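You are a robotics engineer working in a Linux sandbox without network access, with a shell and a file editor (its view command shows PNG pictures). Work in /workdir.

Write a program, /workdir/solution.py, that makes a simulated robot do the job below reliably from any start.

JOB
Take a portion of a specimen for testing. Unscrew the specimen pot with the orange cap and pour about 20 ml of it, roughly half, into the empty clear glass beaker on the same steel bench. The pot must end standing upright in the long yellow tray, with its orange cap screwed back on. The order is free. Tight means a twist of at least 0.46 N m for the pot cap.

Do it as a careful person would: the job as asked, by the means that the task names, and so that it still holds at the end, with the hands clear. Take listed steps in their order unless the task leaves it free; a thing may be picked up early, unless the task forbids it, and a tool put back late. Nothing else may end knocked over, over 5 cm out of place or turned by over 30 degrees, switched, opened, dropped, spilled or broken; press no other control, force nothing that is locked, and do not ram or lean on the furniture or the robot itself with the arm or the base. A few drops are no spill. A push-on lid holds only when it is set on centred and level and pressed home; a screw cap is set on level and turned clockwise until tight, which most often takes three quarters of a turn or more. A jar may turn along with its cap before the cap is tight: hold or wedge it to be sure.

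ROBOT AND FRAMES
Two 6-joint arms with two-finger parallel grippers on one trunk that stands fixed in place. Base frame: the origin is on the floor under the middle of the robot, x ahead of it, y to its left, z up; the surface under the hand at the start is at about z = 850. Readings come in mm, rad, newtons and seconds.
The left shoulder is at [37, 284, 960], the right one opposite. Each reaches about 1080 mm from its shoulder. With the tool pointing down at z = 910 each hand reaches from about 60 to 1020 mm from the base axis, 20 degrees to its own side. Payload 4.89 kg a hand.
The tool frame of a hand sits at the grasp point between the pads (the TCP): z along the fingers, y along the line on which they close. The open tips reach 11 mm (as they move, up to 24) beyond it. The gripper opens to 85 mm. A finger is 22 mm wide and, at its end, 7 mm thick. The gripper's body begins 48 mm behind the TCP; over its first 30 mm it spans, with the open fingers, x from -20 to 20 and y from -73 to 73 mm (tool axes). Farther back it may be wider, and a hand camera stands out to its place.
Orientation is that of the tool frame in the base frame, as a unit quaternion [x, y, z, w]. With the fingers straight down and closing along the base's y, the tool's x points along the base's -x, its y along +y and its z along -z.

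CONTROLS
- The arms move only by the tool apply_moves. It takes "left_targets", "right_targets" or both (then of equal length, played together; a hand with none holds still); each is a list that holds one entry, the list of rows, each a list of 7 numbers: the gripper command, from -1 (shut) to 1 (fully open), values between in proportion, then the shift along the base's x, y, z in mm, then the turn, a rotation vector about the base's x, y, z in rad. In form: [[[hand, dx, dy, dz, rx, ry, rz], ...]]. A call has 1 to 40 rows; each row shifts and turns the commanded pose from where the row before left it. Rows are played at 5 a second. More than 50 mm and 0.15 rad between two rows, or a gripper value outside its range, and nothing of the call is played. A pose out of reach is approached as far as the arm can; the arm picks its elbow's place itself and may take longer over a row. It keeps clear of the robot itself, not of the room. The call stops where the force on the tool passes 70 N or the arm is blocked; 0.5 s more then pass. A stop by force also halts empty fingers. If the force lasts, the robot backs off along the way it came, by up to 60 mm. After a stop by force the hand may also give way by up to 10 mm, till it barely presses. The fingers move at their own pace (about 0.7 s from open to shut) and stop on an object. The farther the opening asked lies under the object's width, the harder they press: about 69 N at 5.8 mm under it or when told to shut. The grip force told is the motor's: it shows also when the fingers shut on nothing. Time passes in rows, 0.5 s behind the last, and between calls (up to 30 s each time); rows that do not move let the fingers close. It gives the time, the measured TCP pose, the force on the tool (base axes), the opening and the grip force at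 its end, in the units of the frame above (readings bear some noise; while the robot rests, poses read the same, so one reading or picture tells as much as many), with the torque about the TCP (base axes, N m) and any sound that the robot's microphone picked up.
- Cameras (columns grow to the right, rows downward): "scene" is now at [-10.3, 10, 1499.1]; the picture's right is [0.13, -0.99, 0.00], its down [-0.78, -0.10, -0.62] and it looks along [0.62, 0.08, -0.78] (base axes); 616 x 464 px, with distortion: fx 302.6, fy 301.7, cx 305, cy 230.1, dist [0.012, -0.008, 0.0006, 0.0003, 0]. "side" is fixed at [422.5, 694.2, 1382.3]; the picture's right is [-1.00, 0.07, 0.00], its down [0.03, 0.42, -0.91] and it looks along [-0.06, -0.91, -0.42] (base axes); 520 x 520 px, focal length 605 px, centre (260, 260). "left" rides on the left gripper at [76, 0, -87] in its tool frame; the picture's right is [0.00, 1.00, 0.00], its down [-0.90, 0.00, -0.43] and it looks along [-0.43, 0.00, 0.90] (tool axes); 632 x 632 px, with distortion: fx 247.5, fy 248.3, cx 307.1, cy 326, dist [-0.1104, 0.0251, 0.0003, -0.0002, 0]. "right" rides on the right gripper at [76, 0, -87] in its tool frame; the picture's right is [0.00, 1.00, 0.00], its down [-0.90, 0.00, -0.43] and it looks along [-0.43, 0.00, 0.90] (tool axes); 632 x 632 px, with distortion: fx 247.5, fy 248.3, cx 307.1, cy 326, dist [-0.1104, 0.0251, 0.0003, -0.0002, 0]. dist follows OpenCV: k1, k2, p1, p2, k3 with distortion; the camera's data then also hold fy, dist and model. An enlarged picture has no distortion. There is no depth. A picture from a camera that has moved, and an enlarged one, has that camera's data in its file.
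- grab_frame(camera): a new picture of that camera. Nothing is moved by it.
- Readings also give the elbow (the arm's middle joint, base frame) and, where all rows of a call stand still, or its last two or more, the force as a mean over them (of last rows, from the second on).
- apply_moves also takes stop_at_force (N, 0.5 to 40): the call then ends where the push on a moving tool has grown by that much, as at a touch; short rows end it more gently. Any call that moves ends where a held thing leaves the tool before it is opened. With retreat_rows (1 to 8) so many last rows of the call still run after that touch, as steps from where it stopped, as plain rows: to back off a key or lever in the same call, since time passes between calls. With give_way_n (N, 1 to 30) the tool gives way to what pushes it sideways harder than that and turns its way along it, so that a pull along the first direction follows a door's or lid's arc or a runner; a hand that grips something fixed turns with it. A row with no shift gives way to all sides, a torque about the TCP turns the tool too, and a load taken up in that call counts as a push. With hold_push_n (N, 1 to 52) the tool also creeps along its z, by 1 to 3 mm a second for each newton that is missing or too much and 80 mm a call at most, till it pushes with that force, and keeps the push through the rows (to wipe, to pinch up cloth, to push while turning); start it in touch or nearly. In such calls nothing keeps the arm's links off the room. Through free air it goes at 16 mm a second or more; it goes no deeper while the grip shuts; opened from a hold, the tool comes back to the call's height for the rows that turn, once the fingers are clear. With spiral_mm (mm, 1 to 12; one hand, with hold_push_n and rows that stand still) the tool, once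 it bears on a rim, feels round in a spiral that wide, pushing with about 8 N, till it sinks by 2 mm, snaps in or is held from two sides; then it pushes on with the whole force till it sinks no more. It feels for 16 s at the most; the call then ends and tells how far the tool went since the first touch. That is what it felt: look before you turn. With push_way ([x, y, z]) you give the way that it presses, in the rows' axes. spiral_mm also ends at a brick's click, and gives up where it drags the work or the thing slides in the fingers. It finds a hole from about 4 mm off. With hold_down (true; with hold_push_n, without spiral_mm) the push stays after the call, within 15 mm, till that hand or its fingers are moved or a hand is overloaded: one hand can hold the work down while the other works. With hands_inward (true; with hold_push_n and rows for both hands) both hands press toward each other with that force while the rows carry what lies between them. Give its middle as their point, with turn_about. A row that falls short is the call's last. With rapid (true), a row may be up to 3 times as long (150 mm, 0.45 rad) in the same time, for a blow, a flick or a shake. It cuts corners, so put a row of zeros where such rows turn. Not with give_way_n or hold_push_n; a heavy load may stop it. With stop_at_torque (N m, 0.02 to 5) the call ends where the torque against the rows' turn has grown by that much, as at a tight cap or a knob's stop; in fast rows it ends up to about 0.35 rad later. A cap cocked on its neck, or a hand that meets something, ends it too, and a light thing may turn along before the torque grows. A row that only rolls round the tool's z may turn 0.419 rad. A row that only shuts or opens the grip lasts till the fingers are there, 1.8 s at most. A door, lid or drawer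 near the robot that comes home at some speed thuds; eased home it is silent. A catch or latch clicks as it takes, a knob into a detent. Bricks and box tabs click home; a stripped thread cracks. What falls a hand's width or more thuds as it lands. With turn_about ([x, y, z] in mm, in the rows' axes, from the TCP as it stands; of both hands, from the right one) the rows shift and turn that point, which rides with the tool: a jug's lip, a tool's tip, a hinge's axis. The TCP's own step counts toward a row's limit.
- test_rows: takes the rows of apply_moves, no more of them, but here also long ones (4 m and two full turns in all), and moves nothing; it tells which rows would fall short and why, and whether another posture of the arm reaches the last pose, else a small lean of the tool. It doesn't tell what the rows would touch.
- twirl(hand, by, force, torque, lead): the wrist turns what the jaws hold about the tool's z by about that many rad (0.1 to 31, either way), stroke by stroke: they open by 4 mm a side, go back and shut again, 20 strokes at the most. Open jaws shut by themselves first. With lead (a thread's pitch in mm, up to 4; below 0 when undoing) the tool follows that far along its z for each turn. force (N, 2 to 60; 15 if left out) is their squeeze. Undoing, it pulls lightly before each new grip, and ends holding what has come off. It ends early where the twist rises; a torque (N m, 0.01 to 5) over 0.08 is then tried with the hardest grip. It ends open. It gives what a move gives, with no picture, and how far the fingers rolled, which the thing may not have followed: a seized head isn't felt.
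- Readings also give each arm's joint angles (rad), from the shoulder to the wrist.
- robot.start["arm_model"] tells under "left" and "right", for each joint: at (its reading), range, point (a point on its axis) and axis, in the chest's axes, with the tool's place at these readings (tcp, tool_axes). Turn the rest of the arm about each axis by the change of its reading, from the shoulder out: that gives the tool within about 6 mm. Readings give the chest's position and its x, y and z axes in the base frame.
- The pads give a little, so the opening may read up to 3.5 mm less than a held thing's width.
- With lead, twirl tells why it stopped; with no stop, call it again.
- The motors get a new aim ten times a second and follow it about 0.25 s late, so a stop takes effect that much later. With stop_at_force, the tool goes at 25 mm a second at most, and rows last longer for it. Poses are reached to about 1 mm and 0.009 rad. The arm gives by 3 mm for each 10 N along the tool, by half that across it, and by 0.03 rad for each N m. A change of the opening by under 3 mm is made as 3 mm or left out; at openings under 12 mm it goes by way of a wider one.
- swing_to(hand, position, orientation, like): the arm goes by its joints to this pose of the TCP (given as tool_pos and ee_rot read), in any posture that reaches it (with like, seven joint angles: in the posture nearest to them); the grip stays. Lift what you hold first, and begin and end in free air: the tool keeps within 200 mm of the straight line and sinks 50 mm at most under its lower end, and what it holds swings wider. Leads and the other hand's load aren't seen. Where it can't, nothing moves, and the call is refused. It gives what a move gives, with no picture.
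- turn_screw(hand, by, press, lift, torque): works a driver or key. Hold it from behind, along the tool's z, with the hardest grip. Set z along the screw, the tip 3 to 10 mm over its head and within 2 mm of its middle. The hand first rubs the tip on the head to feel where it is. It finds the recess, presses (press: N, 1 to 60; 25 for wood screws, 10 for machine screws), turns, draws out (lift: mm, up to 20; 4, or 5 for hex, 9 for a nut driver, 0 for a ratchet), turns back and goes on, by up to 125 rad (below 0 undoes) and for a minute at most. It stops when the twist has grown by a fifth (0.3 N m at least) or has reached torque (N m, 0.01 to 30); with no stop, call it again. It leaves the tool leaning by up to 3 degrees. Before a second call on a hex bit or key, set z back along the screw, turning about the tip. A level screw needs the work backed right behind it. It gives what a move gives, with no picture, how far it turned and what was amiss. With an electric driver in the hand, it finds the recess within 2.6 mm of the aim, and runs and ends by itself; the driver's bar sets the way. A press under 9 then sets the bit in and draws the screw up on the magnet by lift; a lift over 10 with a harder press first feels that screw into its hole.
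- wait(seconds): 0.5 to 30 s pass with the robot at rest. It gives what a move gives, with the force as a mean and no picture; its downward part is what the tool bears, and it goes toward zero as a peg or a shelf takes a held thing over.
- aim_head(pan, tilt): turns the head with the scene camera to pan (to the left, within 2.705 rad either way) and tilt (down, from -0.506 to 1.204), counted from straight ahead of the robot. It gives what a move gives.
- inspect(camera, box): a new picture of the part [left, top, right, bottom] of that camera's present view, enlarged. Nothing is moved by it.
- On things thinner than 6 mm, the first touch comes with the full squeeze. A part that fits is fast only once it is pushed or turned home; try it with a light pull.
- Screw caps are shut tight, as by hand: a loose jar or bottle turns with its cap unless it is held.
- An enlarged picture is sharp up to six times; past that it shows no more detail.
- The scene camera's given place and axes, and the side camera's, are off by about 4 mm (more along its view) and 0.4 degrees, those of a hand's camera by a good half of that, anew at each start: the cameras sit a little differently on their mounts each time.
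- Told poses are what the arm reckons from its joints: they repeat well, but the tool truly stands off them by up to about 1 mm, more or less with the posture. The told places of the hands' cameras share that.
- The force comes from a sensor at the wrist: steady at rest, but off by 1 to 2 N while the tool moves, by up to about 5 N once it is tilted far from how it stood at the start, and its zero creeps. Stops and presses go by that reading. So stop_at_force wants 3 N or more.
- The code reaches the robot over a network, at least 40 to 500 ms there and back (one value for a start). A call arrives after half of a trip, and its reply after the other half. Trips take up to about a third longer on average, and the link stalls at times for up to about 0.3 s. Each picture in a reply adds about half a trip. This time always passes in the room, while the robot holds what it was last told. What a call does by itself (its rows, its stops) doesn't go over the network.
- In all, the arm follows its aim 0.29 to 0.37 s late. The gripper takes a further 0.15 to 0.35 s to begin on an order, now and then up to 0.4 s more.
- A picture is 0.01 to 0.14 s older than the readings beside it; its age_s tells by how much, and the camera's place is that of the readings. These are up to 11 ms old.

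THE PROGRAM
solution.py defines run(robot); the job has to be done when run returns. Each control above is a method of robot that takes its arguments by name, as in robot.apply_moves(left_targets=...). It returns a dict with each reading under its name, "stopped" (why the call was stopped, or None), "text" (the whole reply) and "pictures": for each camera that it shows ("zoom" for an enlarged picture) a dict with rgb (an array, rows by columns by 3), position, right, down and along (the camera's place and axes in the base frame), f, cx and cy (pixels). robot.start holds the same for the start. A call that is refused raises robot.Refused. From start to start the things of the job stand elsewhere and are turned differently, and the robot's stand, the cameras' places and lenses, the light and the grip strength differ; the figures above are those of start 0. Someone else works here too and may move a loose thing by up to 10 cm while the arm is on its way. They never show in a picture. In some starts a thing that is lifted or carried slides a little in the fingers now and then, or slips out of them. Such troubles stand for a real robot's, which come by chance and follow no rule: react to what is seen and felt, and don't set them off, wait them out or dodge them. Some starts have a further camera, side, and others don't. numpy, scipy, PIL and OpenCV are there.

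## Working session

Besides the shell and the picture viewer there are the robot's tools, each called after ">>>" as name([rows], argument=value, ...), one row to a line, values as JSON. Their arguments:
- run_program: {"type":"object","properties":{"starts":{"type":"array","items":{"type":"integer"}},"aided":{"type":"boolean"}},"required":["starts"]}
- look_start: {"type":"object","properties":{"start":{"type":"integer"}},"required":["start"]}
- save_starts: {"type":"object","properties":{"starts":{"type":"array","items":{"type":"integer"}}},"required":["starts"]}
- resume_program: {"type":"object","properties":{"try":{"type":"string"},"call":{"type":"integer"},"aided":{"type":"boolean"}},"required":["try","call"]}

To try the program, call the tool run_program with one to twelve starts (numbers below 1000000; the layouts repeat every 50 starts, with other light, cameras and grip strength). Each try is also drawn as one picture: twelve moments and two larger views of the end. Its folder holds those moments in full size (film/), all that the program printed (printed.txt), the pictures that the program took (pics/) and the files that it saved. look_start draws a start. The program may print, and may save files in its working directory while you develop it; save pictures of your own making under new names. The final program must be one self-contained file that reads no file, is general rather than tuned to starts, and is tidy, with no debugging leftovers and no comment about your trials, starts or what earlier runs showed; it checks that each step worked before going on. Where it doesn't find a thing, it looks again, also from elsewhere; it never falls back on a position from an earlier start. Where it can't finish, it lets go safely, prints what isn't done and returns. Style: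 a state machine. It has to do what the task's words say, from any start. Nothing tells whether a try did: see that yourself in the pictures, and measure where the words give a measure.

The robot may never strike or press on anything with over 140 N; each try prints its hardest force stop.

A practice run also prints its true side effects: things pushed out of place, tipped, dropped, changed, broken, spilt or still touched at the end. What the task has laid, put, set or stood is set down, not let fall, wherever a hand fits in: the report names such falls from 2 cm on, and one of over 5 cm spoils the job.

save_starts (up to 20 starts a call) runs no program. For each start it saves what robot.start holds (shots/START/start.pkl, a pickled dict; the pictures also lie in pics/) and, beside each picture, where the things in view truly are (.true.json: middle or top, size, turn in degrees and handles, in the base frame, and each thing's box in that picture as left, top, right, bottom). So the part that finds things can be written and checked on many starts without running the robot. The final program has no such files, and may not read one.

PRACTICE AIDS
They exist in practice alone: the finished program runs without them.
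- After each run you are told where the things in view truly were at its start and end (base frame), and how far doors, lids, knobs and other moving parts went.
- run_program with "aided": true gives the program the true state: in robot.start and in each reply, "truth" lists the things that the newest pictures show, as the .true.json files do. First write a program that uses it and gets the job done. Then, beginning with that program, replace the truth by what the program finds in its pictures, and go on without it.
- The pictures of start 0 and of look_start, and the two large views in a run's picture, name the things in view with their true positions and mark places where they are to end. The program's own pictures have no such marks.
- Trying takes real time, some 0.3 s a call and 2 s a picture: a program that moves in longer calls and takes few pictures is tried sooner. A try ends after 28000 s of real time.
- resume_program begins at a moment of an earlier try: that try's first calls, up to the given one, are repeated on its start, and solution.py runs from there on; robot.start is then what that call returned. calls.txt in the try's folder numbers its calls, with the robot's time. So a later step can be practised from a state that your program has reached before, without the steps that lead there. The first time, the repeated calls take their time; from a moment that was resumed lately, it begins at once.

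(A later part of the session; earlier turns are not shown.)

>>> run_program(starts=[2,3,4,6,7,8], aided=true)

```text
start 2: the program ran to its end; ended at 212 s after 109 calls; force stops 0; side effects: none; picture: runs/011_start2/film.png
truly, at the start (base frame, mm): specimen pot middle [495.0, 100.0, 884.0], turned 90.0 degrees; lab beaker middle [388.0, -204.0, 897.0], turned 95.0 degrees; drip tray top [605.0, 57.0, 854.0], turned 104.0 degrees; wire loop middle [631.0, -128.0, 960.0], turned 90.0 degrees; wire loop middle [631.0, -172.0, 960.0], turned 90.0 degrees; pot cap middle [475.0, 280.0, 915.0], turned 90.0 degrees; pot cap middle [495.0, 100.0, 915.0], turned 90.0 degrees; specimen pot middle [475.0, 280.0, 884.0], turned 90.0 degrees; loop stand middle [625.0, -150.0, 872.0], turned -90.0 degrees; tube cap middle [653.0, 416.0, 948.0], turned -66.0 degrees; incubator switch middle [700.0, -400.0, 1111.0], turned to 0.0 degrees (shut 0.0, open 90.0); tube cap middle [617.0, 452.0, 948.0], turned -99.0 degrees; tube cap middle [617.0, 488.0, 948.0], turned -110.0 degrees; petri dish lid middle [635.0, 265.0, 861.0], turned -65.0 degrees; tube cap middle [653.0, 488.0, 948.0], turned -77.0 degrees; sample tube middle [653.0, 416.0, 903.0], turned -66.0 degrees
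truly, at the end (base frame, mm): specimen pot middle [606.0, 58.0, 888.0], turned -155.0 degrees; lab beaker middle [388.0, -204.0, 897.0], turned 95.0 degrees; drip tray top [605.0, 57.0, 854.0], turned 104.0 degrees; pot cap middle [606.0, 58.0, 919.0], turned -105.0 degrees; yellow drip tray middle [605.0, 56.0, 871.0], turned 104.0 degrees; wire loop middle [631.0, -128.0, 960.0], turned 90.0 degrees; steriliser switch middle [765.0, 30.0, 897.0], turned to 0.0 degrees (shut 0.0, open 90.0); wire loop middle [631.0, -172.0, 960.0], turned 90.0 degrees; loop stand middle [625.0, -150.0, 872.0], turned -90.0 degrees; loop steriliser middle [820.0, 20.0, 936.0], turned -90.0 degrees; petri dish lid middle [635.0, 265.0, 861.0], turned -65.0 degrees; chocolate agar dish middle [635.0, 265.0, 857.0], turned -65.0 degrees; pot cap middle [475.0, 280.0, 915.0], turned 90.0 degrees; specimen pot middle [475.0, 280.0, 884.0], turned 90.0 degrees; block heater switch middle [772.0, 286.0, 911.0], turned to 0.0 degrees (shut 0.0, open 90.0); block heater middle [820.0, 250.0, 896.0], turned -90.0 degrees
truly, parts that move: incubator switch turns from 0 (shut) to 90 (open) degrees: 0 at the start, 0 to 0 on the way, 0 at the end; steriliser switch turns from 0 (shut) to 90 (open) degrees: 0 at the start, 0 to 0 on the way, 0 at the end; block heater switch turns from 0 (shut) to 90 (open) degrees: 0 at the start, 0 to 0 on the way, 0 at the end; incubator door turns from 0 (shut) to 110 (open) degrees: 0 at the start, 0 to 0 on the way, 0 at the end

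start 3: the program ran to its end; ended at 200 s after 108 calls; force stops 0; side effects: none; picture: runs/011_start3/film.png
truly, at the start (base frame, mm): specimen pot middle [445.0, 50.0, 884.0], turned 90.0 degrees; lab beaker middle [310.0, -50.0, 897.0], turned 47.0 degrees; drip tray top [507.0, -48.0, 854.0], turned -12.0 degrees; pot cap middle [425.0, 230.0, 915.0], turned 90.0 degrees; wire loop middle [581.0, -178.0, 960.0], turned 90.0 degrees; pot cap middle [445.0, 50.0, 915.0], turned 90.0 degrees; wire loop middle [582.0, -222.0, 960.0], turned 90.0 degrees; specimen pot middle [425.0, 230.0, 884.0], turned 90.0 degrees; incubator switch middle [650.0, -450.0, 1111.0], turned to 0.0 degrees (shut 0.0, open 90.0); tube cap middle [603.0, 366.0, 948.0], turned -66.0 degrees; tube cap middle [567.0, 402.0, 948.0], turned -99.0 degrees; petri dish lid middle [585.0, 215.0, 861.0], turned -65.0 degrees; loop stand middle [575.0, -200.0, 872.0], turned -90.0 degrees; tube cap middle [567.0, 438.0, 948.0], turned -110.0 degrees; chocolate agar dish middle [585.0, 215.0, 857.0], turned -65.0 degrees; yellow drip tray middle [506.0, -47.0, 871.0], turned -12.0 degrees
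truly, at the end (base frame, mm): specimen pot middle [508.0, -48.0, 888.0], turned -91.0 degrees; lab beaker middle [310.0, -50.0, 897.0], turned 47.0 degrees; drip tray top [507.0, -48.0, 854.0], turned -12.0 degrees; pot cap middle [508.0, -48.0, 919.0], turned -39.0 degrees; wire loop middle [581.0, -178.0, 960.0], turned 90.0 degrees; yellow drip tray middle [506.0, -47.0, 871.0], turned -12.0 degrees; wire loop middle [582.0, -222.0, 960.0], turned 90.0 degrees; loop stand middle [575.0, -200.0, 872.0], turned -90.0 degrees; steriliser switch middle [715.0, -20.0, 897.0], turned to 0.0 degrees (shut 0.0, open 90.0); pot cap middle [425.0, 230.0, 915.0], turned 90.0 degrees; loop steriliser middle [770.0, -30.0, 936.0], turned -90.0 degrees; petri dish lid middle [585.0, 215.0, 861.0], turned -65.0 degrees; specimen pot middle [425.0, 230.0, 884.0], turned 90.0 degrees; chocolate agar dish middle [585.0, 215.0, 857.0], turned -65.0 degrees; petri dish lid middle [700.0, -260.0, 861.0], turned -40.0 degrees; tube cap middle [567.0, 402.0, 948.0], turned -99.0 degrees
truly, parts that move: incubator switch turns from 0 (shut) to 90 (open) degrees: 0 at the start, 0 to 0 on the way, 0 at the end; steriliser switch turns from 0 (shut) to 90 (open) degrees: 0 at the start, 0 to 0 on the way, 0 at the end; block heater switch turns from 0 (shut) to 90 (open) degrees: 0 at the start, 0 to 0 on the way, 0 at the end

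start 4: the program ran to its end; ended at 169 s after 109 calls; force stops 0; side effects: none; picture: runs/011_start4/film.png
truly, at the start (base frame, mm): specimen pot middle [445.0, 100.0, 884.0], turned 90.0 degrees; lab beaker middle [482.0, -10.0, 897.0], turned 78.0 degrees; drip tray top [579.0, 54.0, 854.0], turned 88.0 degrees; wire loop middle [581.0, -172.0, 960.0], turned 90.0 degrees; wire loop middle [581.0, -128.0, 960.0], turned 90.0 degrees; incubator switch middle [650.0, -400.0, 1111.0], turned to 0.0 degrees (shut 0.0, open 90.0); pot cap middle [425.0, 280.0, 915.0], turned 90.0 degrees; tube cap middle [567.0, 452.0, 948.0], turned -99.0 degrees; tube cap middle [603.0, 416.0, 948.0], turned -66.0 degrees; loop stand middle [575.0, -150.0, 872.0], turned -90.0 degrees; tube cap middle [567.0, 488.0, 948.0], turned -110.0 degrees; specimen pot middle [425.0, 280.0, 884.0], turned 90.0 degrees; tube cap middle [603.0, 488.0, 948.0], turned -77.0 degrees; sample tube middle [567.0, 452.0, 903.0], turned -99.0 degrees; sample tube middle [603.0, 416.0, 903.0], turned -66.0 degrees; tube cap middle [603.0, 524.0, 948.0], turned -88.0 degrees
truly, at the end (base frame, mm): specimen pot middle [580.0, 54.0, 888.0], turned 20.0 degrees; lab beaker middle [482.0, -10.0, 897.0], turned 78.0 degrees; drip tray top [579.0, 54.0, 854.0], turned 87.0 degrees; pot cap middle [580.0, 54.0, 919.0], turned 74.0 degrees; yellow drip tray middle [579.0, 52.0, 871.0], turned 87.0 degrees; steriliser switch middle [715.0, 30.0, 897.0], turned to 0.0 degrees (shut 0.0, open 90.0); wire loop middle [581.0, -128.0, 960.0], turned 90.0 degrees; wire loop middle [581.0, -172.0, 960.0], turned 90.0 degrees; loop steriliser middle [770.0, 20.0, 936.0],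 turned -90.0 degrees; loop stand middle [575.0, -150.0, 872.0], turned -90.0 degrees; petri dish lid middle [585.0, 265.0, 861.0], turned -65.0 degrees; chocolate agar dish middle [585.0, 265.0, 857.0], turned -65.0 degrees; incubator switch middle [650.0, -400.0, 1111.0], turned to 0.0 degrees (shut 0.0, open 90.0); pot cap middle [425.0, 280.0, 915.0], turned 90.0 degrees; block heater switch middle [722.0, 286.0, 911.0], turned to 0.0 degrees (shut 0.0, open 90.0); specimen pot middle [425.0, 280.0, 884.0], turned 90.0 degrees
truly, parts that move: incubator switch turns from 0 (shut) to 90 (open) degrees: 0 at the start, 0 to 0 on the way, 0 at the end; incubator door turns from 0 (shut) to 110 (open) degrees: 0 at the start, 0 to 0 on the way, 0 at the end; steriliser switch turns from 0 (shut) to 90 (open) degrees: 0 at the start, 0 to 0 on the way, 0 at the end; block heater switch turns from 0 (shut) to 90 (open) degrees: 0 at the start, 0 to 0 on the way, 0 at the end

start 6: the program ran to its end; ended at 148 s after 111 calls; force stops 0; side effects: none; picture: runs/011_start6/film.png
truly, at the start (base frame, mm): specimen pot middle [445.0, 100.0, 884.0], turned 90.0 degrees; lab beaker middle [418.0, -80.0, 897.0], turned -83.0 degrees; drip tray top [526.0, 39.0, 854.0], turned 0.0 degrees; wire loop middle [581.0, -172.0, 960.0], turned 90.0 degrees; wire loop middle [581.0, -128.0, 960.0], turned 90.0 degrees; incubator switch middle [650.0, -400.0, 1111.0], turned to 0.0 degrees (shut 0.0, open 90.0); loop stand middle [575.0, -150.0, 872.0], turned -90.0 degrees; pot cap middle [425.0, 280.0, 915.0], turned 90.0 degrees; pot cap middle [445.0, 100.0, 915.0], turned 90.0 degrees; yellow drip tray middle [525.0, 39.0, 871.0],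 turned 0.0 degrees; specimen pot middle [425.0, 280.0, 884.0], turned 90.0 degrees; tube cap middle [603.0, 416.0, 948.0], turned -66.0 degrees; petri dish lid middle [700.0, -210.0, 861.0], turned -40.0 degrees; tube cap middle [567.0, 452.0, 948.0], turned -99.0 degrees; incubator door middle [592.0, -496.0, 981.0], turned to 0.0 degrees (shut 0.0, open 110.0); purple agar dish middle [700.0, -210.0, 857.0], turned -40.0 degrees
truly, at the end (base frame, mm): specimen pot middle [525.0, 40.0, 888.0], turned -77.0 degrees; lab beaker middle [418.0, -80.0, 897.0], turned -83.0 degrees; drip tray top [526.0, 39.0, 854.0], turned 0.0 degrees; pot cap middle [525.0, 40.0, 919.0], turned -30.0 degrees; yellow drip tray middle [525.0, 39.0, 871.0], turned 0.0 degrees; wire loop middle [581.0, -128.0, 960.0], turned 90.0 degrees; wire loop middle [581.0, -172.0, 960.0], turned 90.0 degrees; steriliser switch middle [715.0, 30.0, 897.0], turned to 0.0 degrees (shut 0.0, open 90.0); loop stand middle [575.0, -150.0, 872.0], turned -90.0 degrees; pot cap middle [425.0, 280.0, 915.0], turned 90.0 degrees; loop steriliser middle [770.0, 20.0, 936.0], turned -90.0 degrees; petri dish lid middle [585.0, 265.0, 861.0], turned -65.0 degrees; chocolate agar dish middle [585.0, 265.0, 857.0], turned -65.0 degrees; specimen pot middle [425.0, 280.0, 884.0], turned 90.0 degrees; block heater switch middle [722.0, 286.0, 911.0], turned to 0.0 degrees (shut 0.0, open 90.0); petri dish lid middle [700.0, -210.0, 861.0], turned -40.0 degrees
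truly, parts that move: incubator switch turns from 0 (shut) to 90 (open) degrees: 0 at the start, 0 to 0 on the way, 0 at the end; incubator door turns from 0 (shut) to 110 (open) degrees: 0 at the start, 0 to 0 on the way, 0 at the end; steriliser switch turns from 0 (shut) to 90 (open) degrees: 0 at the start, 0 to 0 on the way, 0 at the end; block heater switch turns from 0 (shut) to 90 (open) degrees: 0 at the start, 0 to 0 on the way, 0 at the end

start 7: the program ran to its end; ended at 188 s after 111 calls; force stops 0; side effects: none; picture: runs/011_start7/film.png
truly, at the start (base frame, mm): specimen pot middle [445.0, 50.0, 884.0], turned 90.0 degrees; lab beaker middle [483.0, -231.0, 897.0], turned 122.0 degrees; drip tray top [580.0, -10.0, 854.0], turned 90.0 degrees; pot cap middle [445.0, 50.0, 915.0], turned 90.0 degrees; pot cap middle [425.0, 230.0, 915.0], turned 90.0 degrees; wire loop middle [581.0, -178.0, 960.0], turned 90.0 degrees; wire loop middle [581.0, -222.0, 960.0], turned 90.0 degrees; specimen pot middle [425.0, 230.0, 884.0], turned 90.0 degrees
truly, at the end (base frame, mm): specimen pot middle [580.0, -9.0, 888.0], turned -167.0 degrees; lab beaker middle [483.0, -231.0, 897.0], turned 122.0 degrees; drip tray top [580.0, -10.0, 854.0], turned 90.0 degrees; pot cap middle [580.0, -9.0, 919.0], turned -124.0 degrees; yellow drip tray middle [580.0, -12.0, 871.0], turned 90.0 degrees; wire loop middle [581.0, -178.0, 960.0], turned 90.0 degrees; steriliser switch middle [715.0, -20.0, 897.0], turned to 0.0 degrees (shut 0.0, open 90.0); wire loop middle [581.0, -222.0, 960.0], turned 90.0 degrees; loop steriliser middle [770.0, -30.0, 936.0], turned -90.0 degrees; loop stand middle [575.0, -200.0, 872.0],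 turned -90.0 degrees; petri dish lid middle [585.0, 215.0, 861.0], turned -65.0 degrees; chocolate agar dish middle [585.0, 215.0, 857.0], turned -65.0 degrees; pot cap middle [425.0, 230.0, 915.0], turned 90.0 degrees; block heater switch middle [722.0, 236.0, 911.0], turned to 0.0 degrees (shut 0.0, open 90.0); block heater middle [770.0, 200.0, 896.0], turned -90.0 degrees; specimen pot middle [425.0, 230.0, 884.0], turned 90.0 degrees
truly, parts that move: steriliser switch turns from 0 (shut) to 90 (open) degrees: 0 at the start, 0 to 0 on the way, 0 at the end; block heater switch turns from 0 (shut) to 90 (open) degrees: 0 at the start, 0 to 0 on the way, 0 at the end; incubator switch turns from 0 (shut) to 90 (open) degrees: 0 at the start, 0 to 0 on the way, 0 at the end; incubator door turns from 0 (shut) to 110 (open) degrees: 0 at the start, 0 to 0 on the way, 0 at the end

start 8: the program ran to its end; ended at 153 s after 109 calls; force stops 0; side effects: none; picture: runs/011_start8/film.png
truly, at the start (base frame, mm): specimen pot middle [495.0, 100.0, 884.0], turned 90.0 degrees; lab beaker middle [529.0, -81.0, 897.0], turned -46.0 degrees; drip tray top [630.0, 40.0, 854.0], turned 90.0 degrees; tube cap middle [653.0, 416.0, 948.0], turned -66.0 degrees; tube cap middle [617.0, 452.0, 948.0], turned -99.0 degrees; tube cap middle [617.0, 488.0, 948.0], turned -110.0 degrees; pot cap middle [475.0, 280.0, 915.0], turned 90.0 degrees; tube cap middle [653.0, 488.0, 948.0], turned -77.0 degrees; sample tube middle [653.0, 416.0, 903.0], turned -66.0 degrees; tube cap middle [653.0, 524.0, 948.0], turned -88.0 degrees; sample tube middle [617.0, 452.0, 903.0], turned -99.0 degrees; specimen pot middle [475.0, 280.0, 884.0], turned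 90.0 degrees; sample tube middle [617.0, 488.0, 903.0], turned -110.0 degrees; sample tube middle [653.0, 488.0, 903.0], turned -77.0 degrees; petri dish lid middle [635.0, 265.0, 861.0], turned -65.0 degrees; wire loop middle [631.0, -128.0, 960.0], turned 90.0 degrees
truly, at the end (base frame, mm): specimen pot middle [630.0, 40.0, 888.0], turned 171.0 degrees; lab beaker middle [529.0, -81.0, 897.0], turned -46.0 degrees; drip tray top [630.0, 40.0, 854.0], turned 90.0 degrees; pot cap middle [630.0, 40.0, 919.0], turned -120.0 degrees; yellow drip tray middle [630.0, 39.0, 871.0], turned 90.0 degrees; wire loop middle [631.0, -128.0, 960.0], turned 90.0 degrees; steriliser switch middle [765.0, 30.0, 897.0], turned to 0.0 degrees (shut 0.0, open 90.0); wire loop middle [631.0, -172.0, 960.0], turned 90.0 degrees; loop steriliser middle [820.0, 20.0, 936.0], turned -90.0 degrees; loop stand middle [625.0, -150.0, 872.0], turned -90.0 degrees; petri dish lid middle [635.0, 265.0, 861.0], turned -65.0 degrees; chocolate agar dish middle [635.0, 265.0, 857.0], turned -65.0 degrees; pot cap middle [475.0, 280.0, 915.0], turned 90.0 degrees; block heater switch middle [772.0, 286.0, 911.0], turned to 0.0 degrees (shut 0.0, open 90.0); specimen pot middle [475.0, 280.0, 884.0], turned 90.0 degrees; block heater middle [820.0, 250.0, 896.0], turned -90.0 degrees
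truly, parts that move: incubator switch turns from 0 (shut) to 90 (open) degrees: 0 at the start, 0 to 0 on the way, 0 at the end; steriliser switch turns from 0 (shut) to 90 (open) degrees: 0 at the start, 0 to 0 on the way, 0 at the end; block heater switch turns from 0 (shut) to 90 (open) degrees: 0 at the start, 0 to 0 on the way, 0 at the end
```

```bash
cd /workdir; for d in runs/011_*; do echo == $d; grep -v "^STOPPED\|  tq" $d/log.txt | cut -c1-170 | grep -v "stopped in row"; grep "  tq" $d/log.txt | awk '{printf "%s ",$3}'; echo; done
```

```text
== runs/011_start2
1.5 start AT lab beaker [ 388. -204.  897.] 95.0
1.5 start AT drip tray [605.  57. 854.] 104.0
holder left [495. 100. 884.] [ 388. -204.  897.]
20.3 grip IN right pot  [-0.0, 0.1, 10.6] tilt 0 (hand 0.0) yaw 90 41.6 63.9
53.5 hold IN left spec [-4.4, -0.9, 0.3] tilt 0 (hand 0.2) yaw -150 34.4 63.7
67.9 unscrew IN left spec [-4.5, -0.3, -1.6] tilt 0 (hand 0.4) yaw -130 32.8 55.7
break [-0.05, 0.08, -0.85] 65.5
TOP spec [-4.4, -0.2, -1.9] tilt 64 (hand 63.6) yaw -133
touch [ 0.4  0.3 -0.9]  spec[391, 1, 1172] y-131 t0 z[1138, 1207] pot [391, 1, 1206] y-178 t0 z[1199, 1213]
spiral [ 1.1  2.2 -2.4] [0.8, 1.9, 0.5]  spec[391, 2, 1171] y-131 t0 z[1137, 1205] pot [391, 2, 1205] y-178 t0 z[1198, 1211]
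screw [ 0.4  2.4 -3.5] 1.524 [-0.04, -0.03, -0.42]  spec[391, 3, 1173] y-130 t0 z[1139, 1207] pot [391, 3, 1204] y-71 t0 z[1197, 1210]
196.4 tray IN right pot  [-1.6, -0.5, 11.2] tilt 0 (hand 0.2) yaw -105 41.2 65.2
placed [604.9  57.5 930.4]  spec[606, 58, 888] y-155 t0 z[854, 922] pot [606, 58, 919] y-105 t0 z[912, 925]
0.41 0.51 0.61 0.71 0.78 
== runs/011_start3
1.5 start AT lab beaker [310. -50. 897.] 47.0
1.5 start AT drip tray [507. -48. 854.] -12.0
holder left [445.  50. 884.] [310. -50. 897.]
19.4 grip IN right pot  [0.4, -0.1, 10.2] tilt 0 (hand 0.0) yaw 90 41.8 53.7
49.8 hold IN left spec [-3.8, -0.4, -0.6] tilt 0 (hand 0.0) yaw -150 34.6 54.3
break [0.19, -0.1, -0.85] 54.5
95.2 pour IN left spec [-3.7, -0.1, -2.6] tilt 68 (hand 67.8) yaw -131 33.1 55.3
TOP spec [-3.8, -0.2, -2.5] tilt 68 (hand 67.7) yaw -131
touch [ 0.3  0.1 -1.4]  spec[391, 1, 1172] y-132 t1 z[1138, 1207] pot [391, 1, 1206] y-177 t1 z[1199, 1213]
spiral [ 1.8  2.5 -2.7] [1.1, 2.4, 0.4]  spec[392, 3, 1171] y-132 t0 z[1137, 1205] pot [392, 3, 1205] y-177 t0 z[1198, 1211]
screw [ 0.8  2.6 -3.5] 1.534 [0.15, -0.05, -0.51]  spec[391, 3, 1173] y-131 t0 z[1139, 1207] pot [391, 3, 1204] y-72 t0 z[1197, 1211]
placed [508.  -48.4 929.8]  spec[508, -48, 888] y-91 t0 z[854, 922] pot [508, -48, 919] y-39 t0 z[912, 925]
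0.12 0.58 0.66 0.75 
== runs/011_start4
1.3 start AT lab beaker [482. -10. 897.] 78.0
1.3 start AT drip tray [579.  54. 854.] 88.0
holder right [445. 100. 884.] [482. -10. 897.]
16.2 grip IN left pot  [-0.9, -0.1, 10.5] tilt 0 (hand 0.2) yaw 90 41.6 57.9
43.6 hold IN right spec [-5.0, -0.7, -0.4] tilt 0 (hand 0.0) yaw -30 34.4 58.0
break [-0.03, 0.03, -0.84] 56.5
TOP spec [-4.1, -0.2, -1.8] tilt 64 (hand 63.7) yaw -52
touch [ 0.5 -0.2  5.7]  spec[389, -1, 1173] y-16 t1 z[1139, 1207] pot [390, -1, 1213] y-57 t0 z[1206, 1220]
spiral [-0.4  1.2 -2.9] [-0.9, 1.4, -7.0]  spec[389, 0, 1171] y-16 t1 z[1137, 1205] pot [390, 0, 1205] y-57 t1 z[1198, 1211]
screw [-0.6  1.2 -6.5] -1.524 [-0.05, 0.16, -0.49]  spec[390, -1, 1170] y-15 t0 z[1136, 1204] pot [390, 0, 1201] y49 t0 z[1194, 1208]
133.3 release IN left pot  [-0.6, 0.6, 12.7] tilt 0 (hand 0.3) yaw 38 41.2 57.1
placed [579.1  54.1 931.2]  spec[580, 54, 888] y20 t1 z[854, 922] pot [580, 54, 919] y74 t1 z[912, 926]
0.13 0.51 0.62 0.72 0.8 
== runs/011_start6
1.3 start AT lab beaker [418. -80. 897.] -83.0
1.3 start AT drip tray [526.  39. 854.] 0.0
holder left [445. 100. 884.] [418. -80. 897.]
12.9 grip IN right pot  [-0.2, -0.4, 10.7] tilt 0 (hand 0.2) yaw 90 41.6 55.4
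36.5 hold IN left spec [-5.0, -0.4, 0.4] tilt 0 (hand 0.2) yaw -150 34.3 55.7
break [0.0, 0.01, -0.84] 55.4
TOP spec [-4.6, -1.0, -0.4] tilt 66 (hand 66.2) yaw -125
79.7 back IN left spec [-5.3, -0.8, -2.3] tilt 21 (hand 24.8) yaw -115 32.8 55.5
touch [-0.1  0.   5.6]  spec[390, 0, 1173] y-130 t1 z[1139, 1207] pot [390, 1, 1213] y-180 t0 z[1207, 1220]
spiral [ 0.8 -1.4 -2.5] [0.7, -1.2, -6.4]  spec[390, 0, 1172] y-130 t1 z[1137, 1206] pot [390, 0, 1205] y-180 t1 z[1198, 1212]
screw [ 0.2 -0.9 -5.8] 1.504 [0.03, -0.05, -0.44]  spec[390, 0, 1171] y-130 t1 z[1137, 1205] pot [390, 0, 1202] y-72 t1 z[1195, 1209]
placed [525.8  39.  930.2]  spec[525, 39, 888] y-77 t1 z[854, 923] pot [526, 39, 919] y-30 t1 z[912, 926]
0.16 0.51 0.62 0.69 0.78 
== runs/011_start7
1.4 start AT lab beaker [ 483. -231.  897.] 122.0
1.4 start AT drip tray [580. -10. 854.] 90.0
holder left [445.  50. 884.] [ 483. -231.  897.]
18.0 grip IN right pot  [-0.1, 0.3, 10.7] tilt 0 (hand 0.3) yaw 90 41.6 61.9
47.8 hold IN left spec [-3.7, 0.1, 1.1] tilt 0 (hand 0.2) yaw -150 34.3 62.3
58.4 opencap IN right pot  [-2.0, 0.3, 11.7] tilt 0 (hand 0.3) yaw -150 41.1 61.6
break [0.23, 0.03, -0.84] 61.8
72.2 capaway IN right pot  [-1.3, 0.4, 9.7] tilt 0 (hand 0.5) yaw 178 40.8 60.7
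78.6 beaker IN left spec [-4.4, 0.2, -1.5] tilt 31 (hand 33.0) yaw -122 32.8 53.3
91.4 pour IN left spec [-5.6, -0.2, -4.3] tilt 61 (hand 67.9) yaw -128 32.8 52.3
TOP spec [-5.7, -0.1, -4.8] tilt 61 (hand 67.8) yaw -128
105.8 back IN left spec [-6.1, -0.3, -7.1] tilt 10 (hand 0.3) yaw -131 32.8 52.4
touch [-0.5  0.5  4.1]  spec[391, -2, 1172] y-130 t0 z[1138, 1206] pot [389, 0, 1213] y179 t1 z[1206, 1219]
spiral [ 1.3 -1.5 -4.5] [1.2, -1.8, -6.2]  spec[391, -2, 1170] y-130 t1 z[1136, 1205] pot [391, -2, 1204] y178 t1 z[1197, 1211]
screw [-0.1 -0.6 -8. ] 1.531 [0.05, 0.0, -0.48]  spec[392, -2, 1170] y-130 t1 z[1135, 1204] pot [392, -2, 1200] y-75 t1 z[1194, 1207]
147.4 release IN right pot  [0.4, -1.0, 10.8] tilt 0 (hand 0.7) yaw -87 41.1 62.7
placed [580.1  -9.5 929.8]  spec[580, -10, 888] y-167 t1 z[854, 923] pot [580, -10, 919] y-124 t1 z[912, 926]
0.25 0.52 0.62 0.72 0.81 
== runs/011_start8
1.3 start AT lab beaker [529. -81. 897.] -46.0
1.3 start AT drip tray [630.  40. 854.] 90.0
holder left [495. 100. 884.] [529. -81. 897.]
15.1 grip IN right pot  [0.4, -0.1, 10.2] tilt 0 (hand 0.0) yaw 90 41.7 52.7
39.5 hold IN left spec [-4.4, 0.2, -1.5] tilt 0 (hand 0.2) yaw -150 34.3 52.6
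39.5 hold IN right pot  [-1.5, 0.8, 10.6] tilt 0 (hand 0.0) yaw -150 41.7 52.3
48.2 opencap IN right pot  [0.9, -0.4, 10.9] tilt 0 (hand 0.4) yaw -150 41.3 52.1
break [0.0, -0.04, -0.29] 51.6
TOP spec [-4.5, 0.1, -1.4] tilt 64 (hand 64.1) yaw -126
touch [ 0.3 -0.7  6.7]  spec[389, 1, 1174] y-150 t0 z[1140, 1208] pot [390, -1, 1214] y-178 t0 z[1208, 1221]
spiral [-0.1  1.3 -1.8] [-0.8, 1.6, -6.8]  spec[389, 1, 1172] y-150 t0 z[1138, 1206] pot [389, 1, 1206] y-178 t0 z[1199, 1212]
screw [ 0.6  1.1 -5.7] 1.532 [-0.05, -0.07, -0.48]  spec[389, 1, 1171] y-149 t0 z[1137, 1205] pot [389, 1, 1202] y-72 t0 z[1196, 1209]
131.9 gauge IN right pot  [-0.5, 0.9, 11.5] tilt 0 (hand 0.1) yaw -14 41.3 52.4
placed [630.8  40.5 930.3]  spec[630, 40, 888] y171 t1 z[854, 922] pot [630, 41, 919] y-120 t1 z[912, 926]
0.15 0.52 0.62 0.71 0.77 
```

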